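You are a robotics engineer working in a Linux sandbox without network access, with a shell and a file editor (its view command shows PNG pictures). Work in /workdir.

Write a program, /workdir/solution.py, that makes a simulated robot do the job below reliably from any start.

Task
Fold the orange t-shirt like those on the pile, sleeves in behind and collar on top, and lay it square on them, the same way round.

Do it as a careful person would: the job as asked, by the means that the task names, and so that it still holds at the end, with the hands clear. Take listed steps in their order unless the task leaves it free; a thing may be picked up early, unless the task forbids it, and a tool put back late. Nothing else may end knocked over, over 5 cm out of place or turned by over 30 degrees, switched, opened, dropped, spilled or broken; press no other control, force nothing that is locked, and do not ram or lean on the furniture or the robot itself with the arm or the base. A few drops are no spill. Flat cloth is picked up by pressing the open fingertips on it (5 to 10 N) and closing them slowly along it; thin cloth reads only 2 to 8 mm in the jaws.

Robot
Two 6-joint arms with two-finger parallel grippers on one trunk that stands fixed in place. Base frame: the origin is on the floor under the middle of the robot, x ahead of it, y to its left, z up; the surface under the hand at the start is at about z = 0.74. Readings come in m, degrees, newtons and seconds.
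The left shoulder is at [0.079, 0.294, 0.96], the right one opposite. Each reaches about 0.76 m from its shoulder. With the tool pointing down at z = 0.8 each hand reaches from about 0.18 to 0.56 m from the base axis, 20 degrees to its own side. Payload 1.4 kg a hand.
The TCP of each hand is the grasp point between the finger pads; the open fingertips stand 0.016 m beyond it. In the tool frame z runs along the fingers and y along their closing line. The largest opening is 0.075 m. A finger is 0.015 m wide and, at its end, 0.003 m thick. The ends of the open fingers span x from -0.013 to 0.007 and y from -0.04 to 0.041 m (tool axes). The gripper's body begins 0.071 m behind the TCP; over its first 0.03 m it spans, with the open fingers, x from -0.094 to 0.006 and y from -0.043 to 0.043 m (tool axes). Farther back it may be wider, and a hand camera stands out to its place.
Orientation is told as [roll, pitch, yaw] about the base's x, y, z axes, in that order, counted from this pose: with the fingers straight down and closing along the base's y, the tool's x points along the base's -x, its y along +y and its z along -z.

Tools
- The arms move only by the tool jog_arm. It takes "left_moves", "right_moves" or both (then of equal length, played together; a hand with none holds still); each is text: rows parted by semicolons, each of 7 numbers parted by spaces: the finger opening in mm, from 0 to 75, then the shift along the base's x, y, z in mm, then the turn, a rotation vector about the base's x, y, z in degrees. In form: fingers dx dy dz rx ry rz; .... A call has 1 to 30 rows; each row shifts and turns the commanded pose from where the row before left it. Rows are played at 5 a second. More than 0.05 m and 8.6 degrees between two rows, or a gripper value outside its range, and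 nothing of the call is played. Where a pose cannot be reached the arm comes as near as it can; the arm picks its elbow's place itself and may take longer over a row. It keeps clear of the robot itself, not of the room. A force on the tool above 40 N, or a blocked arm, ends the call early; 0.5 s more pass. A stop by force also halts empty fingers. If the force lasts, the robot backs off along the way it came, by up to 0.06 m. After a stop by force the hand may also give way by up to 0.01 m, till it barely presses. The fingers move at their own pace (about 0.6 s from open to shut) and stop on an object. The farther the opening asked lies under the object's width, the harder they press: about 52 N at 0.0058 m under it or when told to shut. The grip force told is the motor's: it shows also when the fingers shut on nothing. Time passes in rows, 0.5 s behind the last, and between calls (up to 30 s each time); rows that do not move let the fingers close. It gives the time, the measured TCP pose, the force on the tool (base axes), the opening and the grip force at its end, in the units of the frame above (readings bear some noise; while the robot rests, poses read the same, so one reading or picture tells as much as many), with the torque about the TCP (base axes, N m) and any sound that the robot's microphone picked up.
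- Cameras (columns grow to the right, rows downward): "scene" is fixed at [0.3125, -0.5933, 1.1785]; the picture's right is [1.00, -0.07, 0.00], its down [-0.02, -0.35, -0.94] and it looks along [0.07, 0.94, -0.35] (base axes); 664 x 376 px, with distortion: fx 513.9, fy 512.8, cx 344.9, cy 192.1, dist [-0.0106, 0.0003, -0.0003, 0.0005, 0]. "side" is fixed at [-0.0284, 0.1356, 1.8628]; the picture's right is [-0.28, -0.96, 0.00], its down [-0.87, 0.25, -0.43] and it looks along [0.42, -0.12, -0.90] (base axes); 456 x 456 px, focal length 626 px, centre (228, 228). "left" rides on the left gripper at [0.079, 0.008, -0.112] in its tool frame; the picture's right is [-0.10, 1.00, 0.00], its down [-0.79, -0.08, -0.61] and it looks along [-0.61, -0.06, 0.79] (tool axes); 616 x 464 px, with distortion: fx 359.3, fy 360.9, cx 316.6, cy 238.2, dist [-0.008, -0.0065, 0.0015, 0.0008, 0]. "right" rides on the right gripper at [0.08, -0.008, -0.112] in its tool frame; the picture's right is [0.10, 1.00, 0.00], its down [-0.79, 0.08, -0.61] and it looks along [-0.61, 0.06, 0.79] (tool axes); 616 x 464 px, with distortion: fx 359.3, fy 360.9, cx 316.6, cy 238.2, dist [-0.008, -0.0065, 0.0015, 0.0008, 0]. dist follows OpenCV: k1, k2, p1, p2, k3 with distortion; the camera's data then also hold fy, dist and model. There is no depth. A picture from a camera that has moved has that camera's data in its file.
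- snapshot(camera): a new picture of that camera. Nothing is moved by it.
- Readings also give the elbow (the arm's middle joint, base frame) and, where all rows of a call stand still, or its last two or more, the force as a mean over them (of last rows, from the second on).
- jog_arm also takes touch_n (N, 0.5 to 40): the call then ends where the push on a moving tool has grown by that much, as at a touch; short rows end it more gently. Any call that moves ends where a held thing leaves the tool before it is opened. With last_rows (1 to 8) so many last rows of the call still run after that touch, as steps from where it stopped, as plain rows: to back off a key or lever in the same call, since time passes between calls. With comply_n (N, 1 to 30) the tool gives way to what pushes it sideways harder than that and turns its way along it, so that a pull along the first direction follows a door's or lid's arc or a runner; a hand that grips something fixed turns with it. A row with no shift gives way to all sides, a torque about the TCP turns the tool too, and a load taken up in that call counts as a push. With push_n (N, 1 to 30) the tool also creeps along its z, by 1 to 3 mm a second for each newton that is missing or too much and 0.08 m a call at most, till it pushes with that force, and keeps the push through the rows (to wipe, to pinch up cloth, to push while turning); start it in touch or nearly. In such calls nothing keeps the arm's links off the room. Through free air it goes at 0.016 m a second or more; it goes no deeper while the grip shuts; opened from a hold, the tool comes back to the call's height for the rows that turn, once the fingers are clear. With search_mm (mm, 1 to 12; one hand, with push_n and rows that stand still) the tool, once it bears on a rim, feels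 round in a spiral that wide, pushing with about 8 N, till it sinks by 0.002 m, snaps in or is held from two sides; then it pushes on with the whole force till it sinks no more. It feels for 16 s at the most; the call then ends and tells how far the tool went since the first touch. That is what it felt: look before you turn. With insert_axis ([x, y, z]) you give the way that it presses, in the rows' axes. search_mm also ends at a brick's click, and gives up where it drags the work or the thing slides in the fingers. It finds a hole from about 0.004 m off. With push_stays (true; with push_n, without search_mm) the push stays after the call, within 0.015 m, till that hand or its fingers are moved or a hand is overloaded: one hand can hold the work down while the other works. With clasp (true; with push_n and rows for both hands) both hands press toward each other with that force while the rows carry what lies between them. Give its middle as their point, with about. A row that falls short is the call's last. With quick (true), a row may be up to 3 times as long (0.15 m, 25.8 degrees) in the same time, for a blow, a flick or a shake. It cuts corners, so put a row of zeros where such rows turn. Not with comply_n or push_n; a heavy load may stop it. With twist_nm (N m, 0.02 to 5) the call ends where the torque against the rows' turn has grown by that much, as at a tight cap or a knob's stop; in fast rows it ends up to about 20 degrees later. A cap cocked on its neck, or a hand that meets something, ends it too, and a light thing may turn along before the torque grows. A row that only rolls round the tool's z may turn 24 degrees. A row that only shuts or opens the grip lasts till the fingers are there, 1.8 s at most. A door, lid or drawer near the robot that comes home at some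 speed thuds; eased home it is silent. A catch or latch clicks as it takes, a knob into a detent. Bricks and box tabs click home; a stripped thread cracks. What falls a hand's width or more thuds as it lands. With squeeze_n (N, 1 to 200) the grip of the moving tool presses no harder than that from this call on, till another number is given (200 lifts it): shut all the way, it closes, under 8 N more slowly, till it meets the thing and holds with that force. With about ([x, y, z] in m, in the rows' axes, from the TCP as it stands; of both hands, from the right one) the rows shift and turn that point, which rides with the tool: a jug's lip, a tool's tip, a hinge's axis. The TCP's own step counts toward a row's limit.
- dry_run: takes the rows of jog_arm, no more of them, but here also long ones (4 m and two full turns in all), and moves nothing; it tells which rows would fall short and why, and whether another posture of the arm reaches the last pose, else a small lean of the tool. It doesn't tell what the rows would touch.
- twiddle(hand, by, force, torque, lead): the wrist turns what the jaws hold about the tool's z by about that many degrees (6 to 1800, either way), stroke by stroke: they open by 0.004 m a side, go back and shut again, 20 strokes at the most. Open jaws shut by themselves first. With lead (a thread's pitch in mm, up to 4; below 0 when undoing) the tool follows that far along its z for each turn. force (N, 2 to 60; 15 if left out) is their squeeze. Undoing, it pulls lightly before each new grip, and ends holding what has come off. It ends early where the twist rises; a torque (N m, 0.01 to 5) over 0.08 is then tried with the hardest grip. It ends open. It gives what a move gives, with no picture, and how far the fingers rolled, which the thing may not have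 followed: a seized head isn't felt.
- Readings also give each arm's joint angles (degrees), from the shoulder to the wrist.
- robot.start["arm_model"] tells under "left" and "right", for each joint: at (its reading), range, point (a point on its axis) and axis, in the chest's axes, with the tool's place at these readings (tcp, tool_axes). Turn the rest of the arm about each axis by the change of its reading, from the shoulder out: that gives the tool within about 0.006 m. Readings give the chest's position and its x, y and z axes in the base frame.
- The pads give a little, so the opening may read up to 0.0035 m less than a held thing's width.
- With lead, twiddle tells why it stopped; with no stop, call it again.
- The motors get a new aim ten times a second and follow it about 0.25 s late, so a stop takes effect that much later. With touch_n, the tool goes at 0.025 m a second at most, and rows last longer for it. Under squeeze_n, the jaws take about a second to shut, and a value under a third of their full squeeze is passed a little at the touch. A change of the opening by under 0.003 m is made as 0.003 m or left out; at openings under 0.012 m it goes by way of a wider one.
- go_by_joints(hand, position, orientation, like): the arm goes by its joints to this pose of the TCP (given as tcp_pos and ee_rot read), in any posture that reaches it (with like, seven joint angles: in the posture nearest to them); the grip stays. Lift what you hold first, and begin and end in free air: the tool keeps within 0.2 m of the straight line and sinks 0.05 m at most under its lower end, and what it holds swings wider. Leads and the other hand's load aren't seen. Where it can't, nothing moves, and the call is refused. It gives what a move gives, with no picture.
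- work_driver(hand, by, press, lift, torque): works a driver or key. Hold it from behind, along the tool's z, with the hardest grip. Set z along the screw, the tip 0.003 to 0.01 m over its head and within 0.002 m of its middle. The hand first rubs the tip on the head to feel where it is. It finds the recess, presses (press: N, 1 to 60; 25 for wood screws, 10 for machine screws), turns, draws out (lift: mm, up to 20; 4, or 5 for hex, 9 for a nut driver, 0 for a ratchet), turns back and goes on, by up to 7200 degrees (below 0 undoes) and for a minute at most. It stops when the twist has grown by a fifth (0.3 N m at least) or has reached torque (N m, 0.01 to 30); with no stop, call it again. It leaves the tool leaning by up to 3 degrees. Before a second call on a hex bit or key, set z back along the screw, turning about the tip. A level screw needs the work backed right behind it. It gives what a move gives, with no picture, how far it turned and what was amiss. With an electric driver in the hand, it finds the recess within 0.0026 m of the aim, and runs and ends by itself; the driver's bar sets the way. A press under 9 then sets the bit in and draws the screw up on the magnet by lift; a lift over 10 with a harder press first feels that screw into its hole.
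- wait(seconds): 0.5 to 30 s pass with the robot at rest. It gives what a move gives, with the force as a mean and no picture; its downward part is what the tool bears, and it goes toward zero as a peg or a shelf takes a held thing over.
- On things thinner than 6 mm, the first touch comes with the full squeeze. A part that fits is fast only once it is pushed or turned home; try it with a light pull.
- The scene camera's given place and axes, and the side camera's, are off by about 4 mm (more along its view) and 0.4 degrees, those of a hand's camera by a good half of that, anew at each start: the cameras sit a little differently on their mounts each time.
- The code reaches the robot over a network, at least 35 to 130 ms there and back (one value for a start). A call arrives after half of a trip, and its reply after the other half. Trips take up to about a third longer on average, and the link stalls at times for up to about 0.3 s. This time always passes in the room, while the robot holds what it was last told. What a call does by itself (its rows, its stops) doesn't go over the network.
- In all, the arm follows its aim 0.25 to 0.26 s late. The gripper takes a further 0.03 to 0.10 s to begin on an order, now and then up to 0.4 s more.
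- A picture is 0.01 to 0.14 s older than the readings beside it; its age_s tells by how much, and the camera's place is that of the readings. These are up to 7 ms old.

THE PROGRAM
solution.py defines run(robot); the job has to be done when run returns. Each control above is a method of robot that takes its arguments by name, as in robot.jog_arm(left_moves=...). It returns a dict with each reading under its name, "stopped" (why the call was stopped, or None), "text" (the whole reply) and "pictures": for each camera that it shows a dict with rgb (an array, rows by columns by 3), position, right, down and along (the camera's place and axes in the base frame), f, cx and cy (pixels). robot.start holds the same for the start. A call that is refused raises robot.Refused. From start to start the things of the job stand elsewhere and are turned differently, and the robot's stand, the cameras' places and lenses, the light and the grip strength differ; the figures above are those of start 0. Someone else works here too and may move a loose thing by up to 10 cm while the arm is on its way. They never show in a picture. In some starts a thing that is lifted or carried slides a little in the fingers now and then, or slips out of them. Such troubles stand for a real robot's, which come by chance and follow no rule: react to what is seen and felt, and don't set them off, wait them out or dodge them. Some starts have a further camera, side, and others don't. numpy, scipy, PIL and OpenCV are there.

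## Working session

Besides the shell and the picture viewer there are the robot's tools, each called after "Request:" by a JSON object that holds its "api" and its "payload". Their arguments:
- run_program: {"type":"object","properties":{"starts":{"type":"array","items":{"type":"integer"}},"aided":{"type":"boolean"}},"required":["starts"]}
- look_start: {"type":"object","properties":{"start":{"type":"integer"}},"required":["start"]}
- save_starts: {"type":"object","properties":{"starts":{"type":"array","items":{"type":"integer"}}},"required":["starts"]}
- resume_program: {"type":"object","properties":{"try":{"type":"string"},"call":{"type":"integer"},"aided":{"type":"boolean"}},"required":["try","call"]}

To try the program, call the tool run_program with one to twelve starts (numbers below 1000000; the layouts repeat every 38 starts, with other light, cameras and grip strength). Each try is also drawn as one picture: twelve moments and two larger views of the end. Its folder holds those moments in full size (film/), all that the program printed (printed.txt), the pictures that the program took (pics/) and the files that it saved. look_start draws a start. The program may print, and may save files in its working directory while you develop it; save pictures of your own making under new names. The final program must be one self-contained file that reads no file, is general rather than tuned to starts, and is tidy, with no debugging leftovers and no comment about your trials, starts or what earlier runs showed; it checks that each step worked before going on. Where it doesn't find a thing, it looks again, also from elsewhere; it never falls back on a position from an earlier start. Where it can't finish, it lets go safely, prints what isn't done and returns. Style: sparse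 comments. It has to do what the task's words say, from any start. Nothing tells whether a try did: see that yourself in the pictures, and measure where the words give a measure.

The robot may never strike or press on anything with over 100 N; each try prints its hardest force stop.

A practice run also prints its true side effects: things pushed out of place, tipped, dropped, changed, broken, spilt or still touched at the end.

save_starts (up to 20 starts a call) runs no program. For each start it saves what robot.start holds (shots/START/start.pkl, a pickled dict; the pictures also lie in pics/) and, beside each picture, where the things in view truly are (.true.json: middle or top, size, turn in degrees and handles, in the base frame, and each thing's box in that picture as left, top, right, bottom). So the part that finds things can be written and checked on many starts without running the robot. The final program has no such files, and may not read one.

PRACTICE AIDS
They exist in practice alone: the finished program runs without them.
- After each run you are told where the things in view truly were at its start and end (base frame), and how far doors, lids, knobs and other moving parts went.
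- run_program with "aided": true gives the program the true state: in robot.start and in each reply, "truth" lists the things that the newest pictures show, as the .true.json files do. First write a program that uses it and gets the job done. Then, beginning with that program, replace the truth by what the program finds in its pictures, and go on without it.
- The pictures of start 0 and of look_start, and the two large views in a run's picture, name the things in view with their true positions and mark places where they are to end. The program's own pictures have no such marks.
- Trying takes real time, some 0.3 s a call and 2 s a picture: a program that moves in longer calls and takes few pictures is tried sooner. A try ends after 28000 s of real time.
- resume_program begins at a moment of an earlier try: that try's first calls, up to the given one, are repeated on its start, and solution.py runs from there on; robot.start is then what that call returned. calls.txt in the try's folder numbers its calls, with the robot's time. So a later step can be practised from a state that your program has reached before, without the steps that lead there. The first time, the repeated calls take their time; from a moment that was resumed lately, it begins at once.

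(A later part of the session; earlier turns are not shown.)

```bash
cd /workdir; wc -l src/*.py; cat src/a_geom.py src/b_vis.py
```

```text
  137 src/a_geom.py
  205 src/b_vis.py
  198 src/c_arm.py
  181 src/d_moves.py
  326 src/e_job.py
 1047 total
"""Fold the t-shirt like those on the pile and lay it on them.

The shirt lies back up. Its sides are folded in, its shoulders are brought over to the hem,
and the packet is turned round on the table and towed onto the pile by one corner.
Lengths are in m and angles in degrees; u runs from hem to collar and v to the left of it.
"""
import re
from collections import namedtuple
from itertools import product

import cv2
import numpy as np
from scipy.optimize import least_squares
from scipy.spatial.transform import Rotation

TABLE = 0.74
UP = np.array([0.0, 0.0, 1.0])
FINGERS_DOWN = np.diag([-1.0, 1.0, -1.0])
FINGERTIPS = np.array([-0.003, 0.0, 0.016])
WRIST_LEVER = 0.206
WRIST_ROOM = 0.168
CAMERA = np.array([0.082, 0.0, -0.128])

Pose = namedtuple('Pose', 'tip axes opening')
Shape = namedtuple('Shape', 'outline heights')
Grip = namedtuple('Grip', 'depth gap tilt thickness')


class Trouble(Exception):
    """A step that could not be done."""


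def mirrored(half):
    half = np.array(half)
    return np.vstack([half, half[-2::-1] * [1, -1]])


SHIRT = Shape(mirrored([(0, 0), (0, 0.1665), (0.265, 0.168), (0.25, 0.203), (0.34, 0.26), (0.38, 0.195),
                        (0.405, 0.142), (0.44, 0.067), (0.453, 0.053), (0.44, 0.03), (0.435, 0)]), [0.003])
PILE = Shape(mirrored([(-0.113, 0), (-0.111, 0.074), (-0.098, 0.087), (0.074, 0.091), (0.088, 0.081),
                       (0.106, 0.05), (0.093, 0.03), (0.09, 0)]), [0.01, 0.032])
PILE_TOP = 0.042
PILE_WIDTH = 0.189
TRUNK = 0.224
HALF_LENGTH = 0.104
HALF_WIDTH = 0.086
TRAIL = 0.18
TOW_HEIGHT = 0.14
LEAD = np.array([-0.085, -0.084])
HEM_GRIP = Grip(0.025, 0.005, 3, 0.005)
SLEEVE_GRIP = Grip(0.022, 0.006, 5, 0.005)
SHOULDER_GRIP = Grip(0.026, 0.006, 5, 0.018)
PACKET_GRIP = Grip(0.028, 0.008, 15, 0.022)
PUT_DOWN = [(0, 0, 20, 0.012), (0.004, 0.002, 20, 0.022), (0.012, 0.003, 20, 0.026), (0.022, 0.004, 20, 0.026),
            (0.035, 0.006, 14, 0.026), (0.05, 0.02, 8, 0.026), (0.05, 0.05, 0, 0.026), (0.03, 0.09, 0, 0.026)]


def unit(vector):
    return vector / np.linalg.norm(vector)


def turn(axis, angle):
    return Rotation.from_rotvec(unit(axis) * angle, degrees=True).as_matrix()


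def toward(heading):
    return turn(UP, heading)[:, 0]


def heading_of(vector):
    return np.degrees(np.arctan2(vector[1], vector[0]))


def wrapped(angle, period=360):
    return (angle + period / 2) % period - period / 2


def flat(vector):
    return vector * [1, 1, 0]


def raised(point, height):
    return np.r_[point[:2], TABLE + height]


def upright(yaw):
    return turn(UP, yaw) @ FINGERS_DOWN


def pointed(axes, direction, angle):
    """The tool's axes with the fingertips swung toward a level direction."""
    return turn(np.cross(direction, UP), angle) @ axes


def blend(first, second, share):
    step = Rotation.from_matrix(second @ first.T).as_rotvec()
    return Rotation.from_rotvec(step * share).as_matrix() @ first


def shares(count):
    return np.arange(1, count + 1) / count


def bow(share):
    """Height profile, from 0 over 1 to 0, along which cloth is carried over its fold."""
    return (1.03 - np.hypot(2 * share - 1, 0.25)) / 0.78


def outside(points, outline):
    """Signed distance of points from a polyline that has the inside on its right."""
    start, run = outline[:-1], np.diff(outline, axis=0)
    offset = points[:, None] - start
    offset -= np.clip((offset * run).sum(2) / (run * run).sum(1), 0, 1)[..., None] * run
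    distance = np.linalg.norm(offset, axis=2)
    left = run[:, 0] * offset[..., 1] - run[:, 1] * offset[..., 0]
    nearest = (distance - 1e-4 * np.abs(left) / np.linalg.norm(run, axis=1)).argmin(1)
    rows = np.arange(len(points))
    return distance[rows, nearest] * np.sign(left[rows, nearest])


class Frame:
    """A place and a direction on the table."""

    def __init__(self, origin, yaw):
        self.origin, self.yaw = raised(origin, 0), yaw
        self.u, self.v = toward(yaw), toward(yaw + 90)

    def at(self, u, v, height=0.0):
        return self.origin + np.multiply.outer(u, self.u) + np.multiply.outer(v, self.v) + height * UP

    def local(self, points):
        return (points - self.origin) @ np.c_[self.u, self.v]

    def gap(self, other):
        return np.linalg.norm(self.origin - other.origin), abs(wrapped(self.yaw - other.yaw))


class View:
    """A picture, sorted into orange cloth, bare ground and dark parts that may hide cloth."""

    def __init__(self, picture, arm=None):
        self.arm, self.rgb = arm, picture['rgb']
        self.place = np.array(picture['position']) + (arm.drift(arm.tip, arm.axes) if arm else 0)
        self.axes = np.array([picture['right'], picture['down'], picture['along']])
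        self.lens = np.array([[picture['f'], 0, picture['cx']], [0, picture.get('fy', picture['f']), picture['cy']],
                              [0, 0, 1]], float)
        self.distortion = np.array(picture.get('dist', np.zeros(5)), float)
        self.pivot, self.hinges = (arm.tip, arm.hinges()) if arm else (self.place, np.eye(3))

        red, green, blue = cv2.split(cv2.GaussianBlur(self.rgb, (0, 0), 0.8).astype(float))
        orange = (red - blue > 0.4 * (red + 10)) & (red > 1.25 * green) & (red > 45)
        self.cloth = cv2.morphologyEx(orange.astype(np.uint8), cv2.MORPH_OPEN, np.ones((3, 3)))
        dark = (red < 0.45 * np.percentile(red, 80)) & ~orange
        dark = cv2.dilate(cv2.morphologyEx(dark.astype(np.uint8), cv2.MORPH_OPEN, np.ones((5, 5))), np.ones((11, 11)))
        dark[:3] = dark[-3:] = dark[:, :3] = dark[:, -3:] = 1
        self.label = np.where(self.cloth, 1, np.where(dark, 0, -1)).astype(np.float32)
        contours = cv2.findContours(self.cloth, cv2.RETR_EXTERNAL, cv2.CHAIN_APPROX_NONE)[0]
        rim = np.vstack([np.zeros((1, 2), int)] + [contour[::5, 0] for contour in contours if len(contour) > 60])
        self.rim = self.rays(rim[dark[rim[:, 1], rim[:, 0]] == 0])

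    def rays(self, pixels):
        if not len(pixels):
            return np.zeros((0, 3))
        plane = cv2.undistortPoints(pixels.astype(float)[:, None], self.lens, self.distortion)[:, 0]
        return np.c_[plane, np.ones(len(plane))]

    def camera(self, skew=None):
        """Place and axes of the camera, with the arm's skew taken as a turn about its fingertips."""
        if skew is None:
            skew = self.arm.skew if self.arm else np.zeros(3)
        swing = Rotation.from_rotvec(skew @ self.hinges, degrees=True).as_matrix()
        return self.pivot + swing @ (self.place - self.pivot), self.axes @ swing.T

    def ground(self, rays, height, skew=None, shift=0):
        place, axes = self.camera(skew)
        place, rays = place + shift, rays @ axes
        return place + rays * ((TABLE + height - place[2]) / np.minimum(rays[:, 2], -0.01))[:, None]

    def sample(self, image, points):
        """The image's values where the points of a grid appear, 0 outside the picture."""
        place, axes = self.camera()
        x, y, depth = np.moveaxis((points - place) @ axes.T, -1, 0)
        x, y = x / np.maximum(depth, 1e-3), y / np.maximum(depth, 1e-3)
        k1, k2, p1, p2, k3 = self.distortion
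        r2 = np.minimum(x * x + y * y, 2)
        radial = 1 + r2 * (k1 + r2 * (k2 + r2 * k3))
        column = self.lens[0, 0] * (x * radial + 2 * p1 * x * y + p2 * (r2 + 2 * x * x)) + self.lens[0, 2]
        row = self.lens[1, 1] * (y * radial + 2 * p2 * x * y + p1 * (r2 + 2 * y * y)) + self.lens[1, 2]
        column[(depth < 0.02) | (r2 >= 2)] = -9
        return cv2.remap(image, column.astype(np.float32), row.astype(np.float32), cv2.INTER_LINEAR)

    def corner(self, guess, direction, thickness, pile):
        """The shirt's outermost point in a direction, near a guess; None where no such point shows."""
        radius, grid = 0.05, np.arange(-0.05, 0.05, 0.001)
        points = Frame(guess, 0).at(*np.meshgrid(grid, grid), thickness / 2)
        mask = (self.sample(self.label, points) > 0.5) & (np.hypot(*np.meshgrid(grid, grid)) < radius)
        mask[mask] = outside(pile.local(points[mask]), PILE.outline) > 0.012
        count, patches = cv2.connectedComponents(mask.astype(np.uint8))
        sizes = np.bincount(patches[mask], minlength=count)
        if sizes.max() < 150:
            return None
        found = outermost(points[patches == sizes.argmax()], direction)
        if (found - guess) @ direction > radius - 0.015:
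            return None
        # The corner's height is unknown, so the guess decides where on the line of sight it lies.
        sight = found - self.camera()[0]
        sight = flat(sight) / sight[2]
        return raised(found + sight * np.clip((guess - found) @ sight / (sight @ sight), -thickness / 2, thickness / 2), 0)

    def fold_edge(self, pile):
        """A frame on the fold of the pile's top shirt, and how clearly the fold shows by its shadow or outline."""
        shade = np.log(self.rgb.astype(np.float32) @ np.float32([1, 0, 2.5]) + 20)
        cloth = cv2.morphologyEx(self.cloth, cv2.MORPH_CLOSE, np.ones((15, 15)))
        us, vs = np.meshgrid(np.arange(-0.16, 0, 0.001), np.arange(-0.06, 0.061, 0.004), indexing='ij')
        lines = []
        for yaw in pile.yaw + np.arange(-22, 22.1, 0.5):
            frame = Frame(pile.origin, yaw)
            level, inside = (self.sample(image, frame.at(us, vs, PILE_TOP + 0.008)) for image in (shade, cloth))
            shadow = np.clip(level[12:] - level[6:-6], 0, 0.4) * inside[:-12]
            outline = 0.1 * inside[8:-4] * (1 - inside[4:-8])
            steps = cv2.GaussianBlur(np.maximum(shadow, outline).astype(np.float32), (1, 0), 0, sigmaY=1.5)
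            clearness = np.sort(steps, axis=1)[:, :20].mean(1)
            lines.append((Frame(frame.at(us[clearness.argmax() + 6, 0], 0), yaw), clearness.max()))
        return max(lines, key=lambda line: line[1])

    def print_middle(self, fold):
        """Where along its fold the top shirt has the middle of its print; None if no print shows."""
        red, _, blue = cv2.split(cv2.GaussianBlur(self.rgb, (0, 0), 0.8).astype(np.float32) + 10)
        tint = cv2.morphologyEx(blue / red, cv2.MORPH_TOPHAT, np.ones((21, 21)))
        contours = cv2.findContours(self.cloth, cv2.RETR_EXTERNAL, cv2.CHAIN_APPROX_NONE)[0]
        cloth = cv2.erode(cv2.drawContours(np.zeros_like(self.cloth), contours, -1, 1, -1), np.ones((9, 9)))
        us, vs = np.meshgrid(np.arange(0.008, 0.115, 0.001), np.arange(-0.11, 0.11, 0.001))
        ink = self.sample(np.clip(tint - 0.07, 0, 0.3) * cloth, fold.at(us, vs, PILE_TOP + 0.02))
        return np.average(vs, weights=ink) if ink.sum() > 20 else None


def search(views, shape, guess, distance, angle, avoid=None):
    """The rough frame of a shape near a guess, or None."""
    cell, size = 0.01, int((distance + 0.55) / 0.01)
    grid = np.arange(-size, size + 1) * cell
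    points = Frame(guess.origin, 0).at(*np.meshgrid(grid, grid, indexing='ij'), shape.heights[-1])
    seen = np.clip(sum(view.sample(view.label, points) for view in views), -1, 1)
    if avoid is not None:
        frame, other = avoid
        seen[outside(frame.local(points.reshape(-1, 3)), other.outline).reshape(seen.shape) < 0.02] = -0.3
    best = (0.3, None)
    for yaw in guess.yaw + np.arange(-angle, angle + 1, 3):
        inside = np.zeros((111, 111), np.uint8)
        corners = Frame(np.zeros(3), yaw).at(*shape.outline.T)[:, 1::-1] / cell + 55
        cv2.fillPoly(inside, [np.round(corners).astype(np.int32)], 1)
        weight = 2.0 * inside - cv2.dilate(inside, np.ones((7, 7)))
        score = cv2.matchTemplate(seen, weight.astype(np.float32), cv2.TM_CCORR) / np.abs(weight).sum()
        row, column = np.unravel_index(score.argmax(), score.shape)
        if score.max() > best[0]:
            best = (score.max(), Frame(points[row + 55, column + 55], yaw))
    return best[1]


def match(views, shape, guess, calibrate=False):
    """Fit a shape's outline to the cloth's rim. Gives its frame and the share of the rim near it that fits."""
    arms = list(dict.fromkeys(view.arm for view in views))
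    doubt = np.r_[0.3, 0.3, 60, np.repeat([3 if calibrate else arm.doubt for arm in arms], 3),
                  [0.005, 0.005, 0.003] * len(views)]

    def unpack(x):
        x = (x * doubt).reshape(-1, 3)
        frame = Frame(guess.origin + x[0], guess.yaw + x[0, 2])
        return frame, {arm: arm.skew + x[1 + n] for n, arm in enumerate(arms)}, x[1 + len(arms):]

    def misfits(x, rims):
        frame, skews, shifts = unpack(x)
        return [np.min([outside(frame.local(view.ground(rim, height, skews[view.arm], shift)), shape.outline)
                        for height in shape.heights], axis=0) for view, rim, shift in zip(views, rims, shifts)]

    x, rims = np.zeros(len(doubt)), [view.rim for view in views]
    for gate in (0.045, 0.02, 0.008):
        near = [rim[np.abs(misfit) < gate] for rim, misfit in zip(rims, misfits(x, rims))]
        x = least_squares(lambda x: np.r_[np.arcsinh(np.concatenate(misfits(x, near)) / (gate / 4)) * 0.6, x],
                          x, max_nfev=12).x
    frame, skews, _ = unpack(x)
    misfit = np.abs(np.concatenate(misfits(x, rims)))
    quality = (misfit < 0.004).sum() / max((misfit < 0.025).sum(), 60)
    if calibrate and quality > 0.8:
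        for arm in arms:
            arm.skew, arm.doubt = skews[arm], 1.0
    return frame, quality


def silhouette(views, frame, height, pile):
    """The cloth round a frame's origin as points in u and v; each hand's picture rules on its own side."""
    cell = 0.002
    u, v = np.meshgrid(np.arange(-0.32, 0.32, cell), np.arange(-0.32, 0.32, cell), indexing='ij')
    points = frame.at(u, v, height)
    right, left = (view.sample(view.label, points) for view in views)
    own, other = np.where(points[..., 1] < frame.origin[1], [right, left], [left, right])
    cloth, ground = own > 0, (own < 0) | ((own == 0) & (other < 0))
    to_cloth, to_ground = (cv2.distanceTransform((~part).astype(np.uint8), cv2.DIST_L2, 3) for part in (cloth, ground))
    mask = (to_cloth < np.minimum(to_ground, 0.06 / cell)).astype(np.uint8)
    rim = frame.local(pile.at(*(PILE.outline * 1.15).T))
    cv2.fillPoly(mask, [np.round((rim[:, ::-1] + 0.32) / cell).astype(np.int32)], 0)
    mask = cv2.morphologyEx(mask, cv2.MORPH_OPEN, np.ones((3, 3)))
    count, patches = cv2.connectedComponents(mask)
    central = np.bincount(patches[np.hypot(u, v) < 0.16], minlength=count + 1)[1:]
    if central.max() * cell ** 2 < 0.01:
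        return None
    patch = (patches == central.argmax() + 1).astype(np.uint8)
    cv2.drawContours(patch, cv2.findContours(patch, cv2.RETR_EXTERNAL, cv2.CHAIN_APPROX_NONE)[0], -1, 1, -1)
    return frame.at(u[patch > 0], v[patch > 0])


def box(points, yaw):
    """The frame at the middle of the smallest rectangle round the points, and its length and width."""
    def limits(angle):
        return np.percentile(Frame(np.zeros(3), angle).local(points), [1.5, 98.5], axis=0)

    yaw = min(yaw + np.arange(-40, 40.1, 0.5), key=lambda angle: np.ptp(limits(angle), axis=0).prod())
    return Frame(Frame(np.zeros(3), yaw).at(*limits(yaw).mean(0)), yaw), np.ptp(limits(yaw), axis=0) / 0.97


def outermost(points, direction):
    reach = points @ direction
    found = points[reach > reach.max() - 0.003].mean(0)
    return found + direction * (reach.max() - found @ direction)


def table_edge(views, hem):
    """The x of the table's near edge: the first long, straight drop in brightness before the hem."""
    xs, ys = np.arange(hem, 0.12, -0.002), np.arange(-0.28, 0.29, 0.01)
    steps = np.zeros(len(xs) - 6)
    for view in views:
        shade = np.log(cv2.GaussianBlur(view.rgb, (0, 0), 1).astype(np.float32) + 8)
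        for slope in np.arange(-0.042, 0.043, 0.014):
            points = Frame(np.zeros(3), 0).at(xs[:, None] + slope * ys, ys + 0 * xs[:, None])
            label, level = view.sample(view.label, points), view.sample(shade, points)
            usable = (label[:-6] < -0.9) & (label[6:] < 0.1) & (level[6:].min(2) > 2)
            change = (level[1:-5] - level[5:-1]).mean(2)
            for row in np.flatnonzero(usable.sum(1) >= 15):
                steps[row] = max(steps[row], np.percentile(change[row, usable[row]], 25))
    found = np.flatnonzero(steps > 0.06)
    return max(xs[found[0] + 5], hem - 0.075) if len(found) else hem - 0.02
```

```bash
cd /workdir; cat src/c_arm.py src/d_moves.py
```

```text
class Arm:
    """An arm's readings, the pose that it was last told, and what it can reach."""

    def __init__(self, name, side, start):
        self.name, self.side = name, side
        self.skew, self.doubt = np.zeros(3), 3.0
        model, chest = start['arm_model'][name], np.array(start['chest position'])
        points, axes, roll = model['point'] + chest, np.array(model['tool_axes']).T, np.array(model['axis'][6])
        wrist = points[6] + roll * ((points[5] - points[6]) @ roll)
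        tip = model['tcp'] + chest + axes @ FINGERTIPS
        self.base = raised(points[0], 0)
        self.shoulder = np.array([np.linalg.norm(flat(points[1] - points[0])), points[1, 2]])
        self.links = np.linalg.norm([points[3] - points[1], points[4] - points[3], wrist - points[4]], axis=1)
        self.to_wrist = axes.T @ (wrist - tip)
        zero = np.r_[np.array(model['at'])[[1, 3, 4]] - self.joints(tip, axes)[0][:3], 90, 0]
        self.ranges = np.array(model['range'])[[1, 3, 4, 5, 6]] - zero[:, None]
        self.read(start)
        self.assume(Pose(self.tip, self.axes, self.width))

    def read(self, reading):
        self.axes = Rotation.from_euler('xyz', reading[f'{self.name}_ee_rot'], degrees=True).as_matrix() @ FINGERS_DOWN
        self.tip = reading[f'{self.name}_tcp_pos'] + self.axes @ FINGERTIPS
        self.tip += self.drift(self.tip, self.axes)
        self.width = reading[f'{self.name}_width']

    def drift(self, tip, axes):
        """How far the true fingertips lie from their reading, which is right only for an upright hand."""
        return np.radians(self.skew[0]) * WRIST_LEVER * np.cross(toward(self.bearing(tip) + 90), axes[:, 2] + UP)

    def holds(self, least=0.0007):
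        return least < self.width < 0.016

    def hinges(self):
        across = unit(np.cross(UP, self.tip - self.base))
        return np.array([across, unit(np.cross(across, self.axes[:, 2])), self.axes[:, 2]])

    def radius(self, point):
        return np.linalg.norm(flat(point - self.base), axis=-1)

    def bearing(self, point):
        return heading_of(point - self.base)

    def joints(self, tip, axes):
        """The five outer joints' angles for a pose, and how much the arm could still stretch."""
        wrist, fingers = tip + axes @ self.to_wrist, axes[:, 2]
        outward = unit(flat(wrist - self.base))
        across = np.cross(UP, outward)
        link = unit(fingers - across * (fingers @ across))
        knuckle = wrist - self.links[2] * link
        span = np.array([(knuckle - self.base) @ outward, knuckle[2]]) - self.shoulder
        upper, fore, length = *self.links[:2], np.linalg.norm(span)
        lift = np.arctan2(*span) - np.arccos(np.clip((upper**2 + length**2 - fore**2) / (2 * upper * length), -1, 1))
        elbow = np.arccos(np.clip((length**2 - upper**2 - fore**2) / (2 * upper * fore), -1, 1))
        pitch = np.arctan2(link @ outward, link[2]) % (2 * np.pi) - lift - elbow
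        level = np.cross(np.cross(link, across), fingers)
        level *= np.sign(level @ across)
        roll = np.arctan2(np.cross(level, axes[:, 1]) @ fingers, level @ axes[:, 1])
        return np.degrees([lift, elbow, pitch, np.arcsin(fingers @ across), roll]), upper + fore - length

    def cramped(self, tip, axes):
        return self.radius(tip - WRIST_LEVER * axes[:, 2]) < WRIST_ROOM

    def reaches(self, tip, axes):
        angles, stretch = self.joints(tip - self.drift(tip, axes), axes)
        free = np.abs(angles - self.ranges.mean(1)) < np.ptp(self.ranges, axis=1) / 2 - 4
        clear = max(tip[2] - TABLE, 0) + axes[2] @ CAMERA > 0.028 and not self.cramped(tip, axes)
        return stretch > 0.017 and free.all() and clear

    def pose(self, tip, axes, opening, about=None):
        """A pose within reach: leaned (about an axis, if that will do), and falling short if need be."""
        outward = toward(self.bearing(tip))
        if self.cramped(tip, axes):
            note('CRAMPED', self.name, tip)  #dev
            outward, about = -outward, None
        level = np.cross(outward, UP)
        for short in np.arange(0, 0.2, 0.004):
            for axis in ([] if about is None or short else [about * np.copysign(1, about @ level)]) + [level]:
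                for angle in np.arange(0, 56, 1.5):
                    pose = Pose(tip - short * outward, turn(axis, angle) @ axes, opening)
                    if self.reaches(pose.tip, pose.axes):
                        if short: note('SHORT', self.name, tip, short)  #dev
                        return pose
        note('UNREACHABLE', self.name, tip)  #dev
        return Pose(tip, axes, opening)

    def sink(self, point, force):
        """How far under a surface the fingertips have to be sent to press with a force."""
        return np.clip(0.02 * force * self.radius(point) ** 2, 0.006, 0.0032 * force)

    def assume(self, pose):
        self.aim, self.command = pose, pose.tip - pose.axes @ FINGERTIPS - self.drift(pose.tip, pose.axes)

    def row(self, pose):
        last, swing = self.command, Rotation.from_matrix(pose.axes @ self.aim.axes.T).as_rotvec(degrees=True)
        self.assume(pose)
        values = [np.clip(pose.opening * 1000, 0, 75), *(self.command - last) * 1000, *swing]
        return ' '.join(f'{value:.3f}' for value in values)


def between(first, second, share):
    return Pose(first.tip + (second.tip - first.tip) * share, blend(first.axes, second.axes, share),
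                first.opening + (second.opening - first.opening) * share)


def rows_between(first, second, step):
    angle = np.degrees(Rotation.from_matrix(second.axes @ first.axes.T).magnitude())
    return max(1, int(np.ceil(max(np.linalg.norm(second.tip - first.tip) / step, angle / 8))))


class Rig:
    """Both arms and the cameras."""

    def __init__(self, robot):
        self.robot = robot
        self.arms = self.right, self.left = Arm('right', -1, robot.start), Arm('left', 1, robot.start)
        self.fixed_cameras = [name for name in robot.start['pictures'] if name not in ('left', 'right')]

    def play(self, paths, step=0.045):
        """Lead arms through lists of poses, in step. False if the robot stopped short."""
        rows = {arm: [arm.aim] for arm in paths}
        for poses in zip(*paths.values()):
            count = max(rows_between(rows[arm][-1], pose, step) for arm, pose in zip(paths, poses))
            for arm, pose in zip(paths, poses):
                rows[arm] += [between(rows[arm][-1], pose, share) for share in shares(count)]
        for first in range(1, max(map(len, rows.values())), 30):
            reply = self.robot.jog_arm(**{f'{arm.name}_moves': '; '.join(map(arm.row, rows[arm][first:first + 30]))
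                                          for arm in paths})
            for arm in self.arms:
                arm.read(reply)
            trace(self, paths, reply)  #dev
            if reply['stopped']:
                for arm in paths:
                    arm.assume(Pose(arm.tip, arm.axes, arm.aim.opening))
                return False
            # A row that falls short ends the call, and the command stays that far short of it.
            missed = re.findall(r'(left|right) hand out of reach.*?row (\d+).*?short by ([\d.]+) m', reply['text'])
            if missed:
                row, short = first + int(missed[0][1]) - 1, {name: float(length) for name, _, length in missed}
                for arm in paths:
                    before, target = rows[arm][row - 1:row + 1]
                    share = short.get(arm.name, 0) / max(np.linalg.norm(target.tip - before.tip), 1e-3)
                    arm.assume(between(target, before, min(share, 1)))
                note('AIM', missed)  #dev
                return False
        return True

    def go(self, poses, step=0.045):
        return self.play({arm: [pose, pose] for arm, pose in poses.items()}, step)

    def travel(self, poses, height=0.09):
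        """Go to poses through free air, at a height at least, and never turning the wrist the long way."""
        paths = {}
        for arm, pose in poses.items():
            start, end = (p._replace(tip=raised(p.tip, max(p.tip[2] - TABLE, height))) for p in (arm.aim, pose))
            middle = between(start, end, 0.5)
            if rows_between(start, end, 1) > 12:
                middle = middle._replace(axes=upright(arm.bearing(middle.tip)))
            start, middle, end = (arm.pose(*p) for p in (start, middle, end))
            paths[arm] = [start, middle, end, pose]
        if not (self.play(paths) or self.go(poses)):
            raise Trouble('an arm could not get where it had to go')

    def settle(self, tips, tolerance=0.002):
        """Work the fingertips to their places, in x and y, against the joints' friction."""
        for gain in (1, 0.8, 0.6, 0.5):
            errors = {arm: flat(tip - arm.tip) for arm, tip in tips.items()}
            poses = {arm: [arm.aim._replace(tip=arm.aim.tip + gain * error.clip(-0.02, 0.02))]
                     for arm, error in errors.items() if np.linalg.norm(error) > tolerance}
            if not poses or not self.play(poses, 0.012):
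                break

    def look(self, arm):
        reply = self.robot.snapshot(camera=arm.name)
        keep(arm, reply)  #dev
        return View(reply['pictures'][arm.name], arm)

    def look_round(self):
        return [View(self.robot.snapshot(camera=name)['pictures'][name]) for name in self.fixed_cameras]

    def park(self, *arms):
        self.travel({arm: arm.pose(np.array([0.32, arm.side * 0.36, TABLE + 0.19]), upright(-arm.side * 30), 0)
                     for arm in arms})

    def make_room(self, arm):
        self.park(self.left if arm is self.right else self.right)

    def survey(self, middle):
        """Both hands' views of the table round a point, from its left and its right."""
        self.travel({arm: arm.pose(raised(middle, 0.19) + arm.side * np.array([0.05, 0.22, 0]), upright(-arm.side * 82), 0)
                     for arm in self.arms})
        return [self.look(arm) for arm in self.arms]

    def overlook(self, point, heading, height):
        """The right hand's view from above a point."""
        self.travel({self.right: self.right.pose(raised(point, height), upright(heading), 0.075)}, 0.12)
        return self.look(self.right)


def across(arm, point, out):
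    """Upright tool axes that close along a direction, with the wrist turned least."""
    bearing = arm.bearing(point)
    return upright(bearing + wrapped(heading_of(out) + 90 - bearing, 180))


def pinch(rig, arm, edge, out, grip, pile, axes=None, inset=np.zeros(3)):
    """Pinch up the cloth at a corner: one finger pins it, the other lands beside it and sweeps the edge up.

    Gives the point held, or None if the corner isn't there or can't be got hold of.
    A corner that lies on the pile has no outline to look for.
    """
    axes = across(arm, edge, out) if axes is None else axes
    sought = unit(out - unit(inset)) if inset.any() else out
    level = edge[2] - TABLE
    for tilt, deeper, firm in ((0, 0, 0.0017), (-3, 0.003, 0.0013), (3, 0.006, 0.001)):
        span = grip.depth + deeper + grip.gap
        to_middle = inset + out * (grip.gap - span / 2)
        sink, spare = arm.sink(edge + to_middle, 7), 0.006 * toward(arm.bearing(edge))

        def hover():
            low = arm.pose(edge + to_middle + spare - sink * UP, pointed(axes, -out, grip.tilt + tilt), 0, out)
            tip, leaned, _ = arm.pose(raised(low.tip, level + 0.05), low.axes, 0, out)
            return Pose(tip - spare, leaned, span / np.linalg.norm(flat(leaned[:, 1])))

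        rig.travel({arm: hover()}, level + 0.05)
        if level < 0.01:
            seen = rig.look(arm).corner(edge, sought, grip.thickness, pile)
            note('corner', arm.name, edge, seen)  #dev
            if seen is None:
                return None
            edge = seen
        middle, leaned, opening = hover()
        rise = abs(leaned[2, 1]) * opening / 2
        rig.go({arm: Pose(raised(middle, level + grip.thickness + 0.007 + rise), leaned, opening)}, 0.02)
        rig.settle({arm: middle})
        # Leaning fingers would jam if they were sent straight down.
        pressed = raised(arm.aim.tip - 0.5 * sink * leaned[:, 2], level - sink)
        rig.go({arm: Pose(pressed + UP * rise, leaned, opening)}, 0.005)
        peek(rig, arm)  #dev
        closing = np.r_[np.arange(opening - 0.004, 0.011, -0.004) / opening, 0, 0, 0, 0]
        rig.play({arm: [Pose(pressed - out * span / 2 * (1 - share) + UP * rise * share, leaned, opening * share)
                        for share in closing]})
        if arm.holds(firm):
            held = raised(middle - out * span / 2, level)
            rig.play({arm: [Pose(held, leaned, 0)]})
            return held
        note('MISS')  #dev
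        rig.play({arm: [arm.aim._replace(opening=opening), Pose(raised(pressed, level + 0.02), leaned, opening)]})
    return None


def let_go(rig, *arms):
    rig.play({arm: [arm.aim._replace(opening=0.024)] * 3 for arm in arms})
    rig.go({arm: arm.pose(arm.aim.tip + UP * 0.06, arm.aim.axes, 0.024) for arm in arms}, 0.02)


def ease_off(rig, *arms):
    """Take the load off pressing hands, so that they drag nothing along, and lift them."""
    rig.play({arm: [arm.aim._replace(tip=arm.tip), arm.pose(arm.tip + UP * 0.06, arm.aim.axes, arm.aim.opening)]
              for arm in arms}, 0.02)


def progress(arm, path):
    return np.argmin([np.linalg.norm(pose.tip - arm.tip) for pose in path])


def carry(rig, paths):
    """Carry pinched cloth. If that fails, a hand that still holds it lays it back, and False is given."""
    rig.play({arm: path + path[-1:] for arm, path in paths.items()})
    if all(arm.holds() and np.linalg.norm(path[-1].tip - arm.tip) < 0.04 for arm, path in paths.items()):
        return True
    note('SLIP')  #dev
    for arm, path in paths.items():
        if arm.holds():
            rig.play({arm: path[progress(arm, path)::-1]})
    let_go(rig, *paths)
    return False


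def arc(start, end, rise, count):
    """Points that take cloth over its fold, from the table to a height over their end."""
    apex = 0.38 * np.linalg.norm(end - start)
    return [(share, start + (end - start) * share + UP * (apex * bow(share) + rise * share)) for share in shares(count)]


def press_spots(rig, shirt, goal):
    """Where the hands can slide the shirt from with the least cloth ahead of them or beside them to wrinkle."""
    cloth = np.array(list(product(np.arange(0.01, 0.45, 0.02), np.arange(-0.25, 0.26, 0.02))))
    cloth = cloth[outside(cloth, SHIRT.outline) < 0]
    motion = shirt.local(goal.at(*cloth.T)) - cloth

    def cost(pair):
        first, run = pair[0], pair[1] - pair[0]
        offset = cloth - first - np.outer(np.clip((cloth - first) @ run / (run @ run), 0, 1), run)
        ahead, beside = (offset * motion).sum(1), (offset * motion[:, ::-1]) @ [1, -1]
        places = [(arm, frame.at(*spot)) for arm, spot in zip(rig.arms, pair) for frame in (shirt, goal)]
        strain = sum(max(0, arm.radius(place) - 0.57, (abs(arm.bearing(place)) - 51) / 100) for arm, place in places)
        return (np.maximum(ahead, 0) + 0.5 * abs(beside)).mean() + 0.1 * strain

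    spots = np.array(list(product((0.08, 0.31), (0.04, 0.12))))
    pairs = [(right, left) for right in spots * [1, -1] for left in spots
             if left[1] - right[1] > 0.1 and np.linalg.norm(left - right) > 0.2]
    return dict(zip(rig.arms, min(pairs, key=cost)))


def drag(rig, shirt, goal):
    """Slide the flat shirt under both hands' open fingers, unless it has been moved meanwhile."""
    spots = press_spots(rig, shirt, goal)
    note('spots', list(spots.values()))  #dev

    def pose(arm, share, height=None):
        spin = (goal.yaw - shirt.yaw) * share
        frame = Frame(shirt.at(0.2, 0) * (1 - share) + goal.at(0.2, 0) * share, shirt.yaw + spin)
        tip = frame.at(*((spots[arm] - [0.2, 0]) * (1 + 0.03 * share)))
        axes = upright(np.clip(arm.bearing(shirt.at(*spots[arm])), -25, 25) + spin)
        return arm.pose(raised(tip, -arm.sink(tip, 7) if height is None else height), axes, 0.07, axes[:, 1])

    rig.travel({arm: pose(arm, 0, 0.06) for arm in rig.arms})
    seen, quality = match([rig.look(arm) for arm in rig.arms], SHIRT, shirt)
    note('hover', quality, seen.gap(shirt))  #dev
    if quality < 0.6 or seen.gap(shirt)[0] > 0.03:
        return
    rig.go({arm: pose(arm, 0, 0.018) for arm in rig.arms}, 0.03)
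    rig.play({arm: [pose(arm, 0)] for arm in rig.arms}, 0.005)
    ends = {arm: arm.tip + pose(arm, 1).tip - arm.aim.tip for arm in rig.arms}
    if rig.play({arm: [pose(arm, share) for share in (*shares(4), 1)] for arm in rig.arms}, 0.012):
        rig.settle(ends, 0.006)
    ease_off(rig, *rig.arms)


def shove(rig, arm, start, goal, force, spin=0):
    """Slide folded cloth under one hand's open fingers, and spin it on the way."""
    def pose(share, height):
        axes = upright(arm.bearing(goal) + spin * (share - 0.5))
        return arm.pose(start + (goal - start) * share + UP * height, axes, 0.075, axes[:, 1])

    count = int(max(np.linalg.norm(goal - start) / 0.012, abs(spin) / 5)) + 1
    sink = arm.sink((start + goal) / 2, force)
    rig.make_room(arm)
    rig.travel({arm: pose(0, 0.08)})
    rig.go({arm: pose(0, 0.03)}, 0.03)
    end = arm.tip + goal - start
    rig.play({arm: [pose(0, -sink)]}, 0.005)
    if rig.play({arm: [pose(share, -sink) for share in (*shares(count), 1)]}):
        rig.settle({arm: end}, 0.005)
    note('shove', goal - start, end - arm.tip)  #dev
    ease_off(rig, arm)


def put_down(rig, arm, level, way):
    """Let go of a towed packet, and stroke its pinched edge flat on the way off."""
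    end = arm.aim.tip
    rig.play({arm: [arm.pose(end + way * onward + UP * height, pointed(level, -way, tilt), opening)
                    for onward, height, tilt, opening in PUT_DOWN]})


def draw_back(rig, arm, packet, goal, pile):
    """Pull a packet on the pile by the point of its fold that both shifts and turns it to its goal.

    False if there is no room for a finger before the fold.
    """
    shift, spin = packet.local(goal.origin), 0.8 * wrapped(goal.yaw - packet.yaw)
    lever, gyration = HALF_LENGTH - PACKET_GRIP.depth, 0.085
    aside = (lever * shift[1] + gyration ** 2 * np.radians(spin)) / max(-shift[0], 0.008)
    edge = packet.at(-HALF_LENGTH, np.clip(aside, -0.065, 0.065), PILE_TOP)
    note('pull', shift, spin, aside, pile.local(edge))  #dev
    if outside(pile.local(edge[None]), PILE.outline)[0] > -0.012:
        return False
    level = across(arm, edge, -packet.u)
    held = pinch(rig, arm, edge, -packet.u, PACKET_GRIP, pile, level)
    if held is not None:
        pull = flat(Frame(goal.origin, packet.yaw + spin).at(*packet.local(held)) - held)
        start, level = raised(arm.tip, PILE_TOP + 0.016), turn(UP, spin) @ level
        end = start + pull + 0.01 * unit(pull)
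        rig.play({arm: [arm.pose(tip, pointed(level, goal.u, 20), 0) for tip in (start, end)]}, 0.005)
        rig.settle({arm: end}, 0.003)
        put_down(rig, arm, level, -goal.u)
    return True
```

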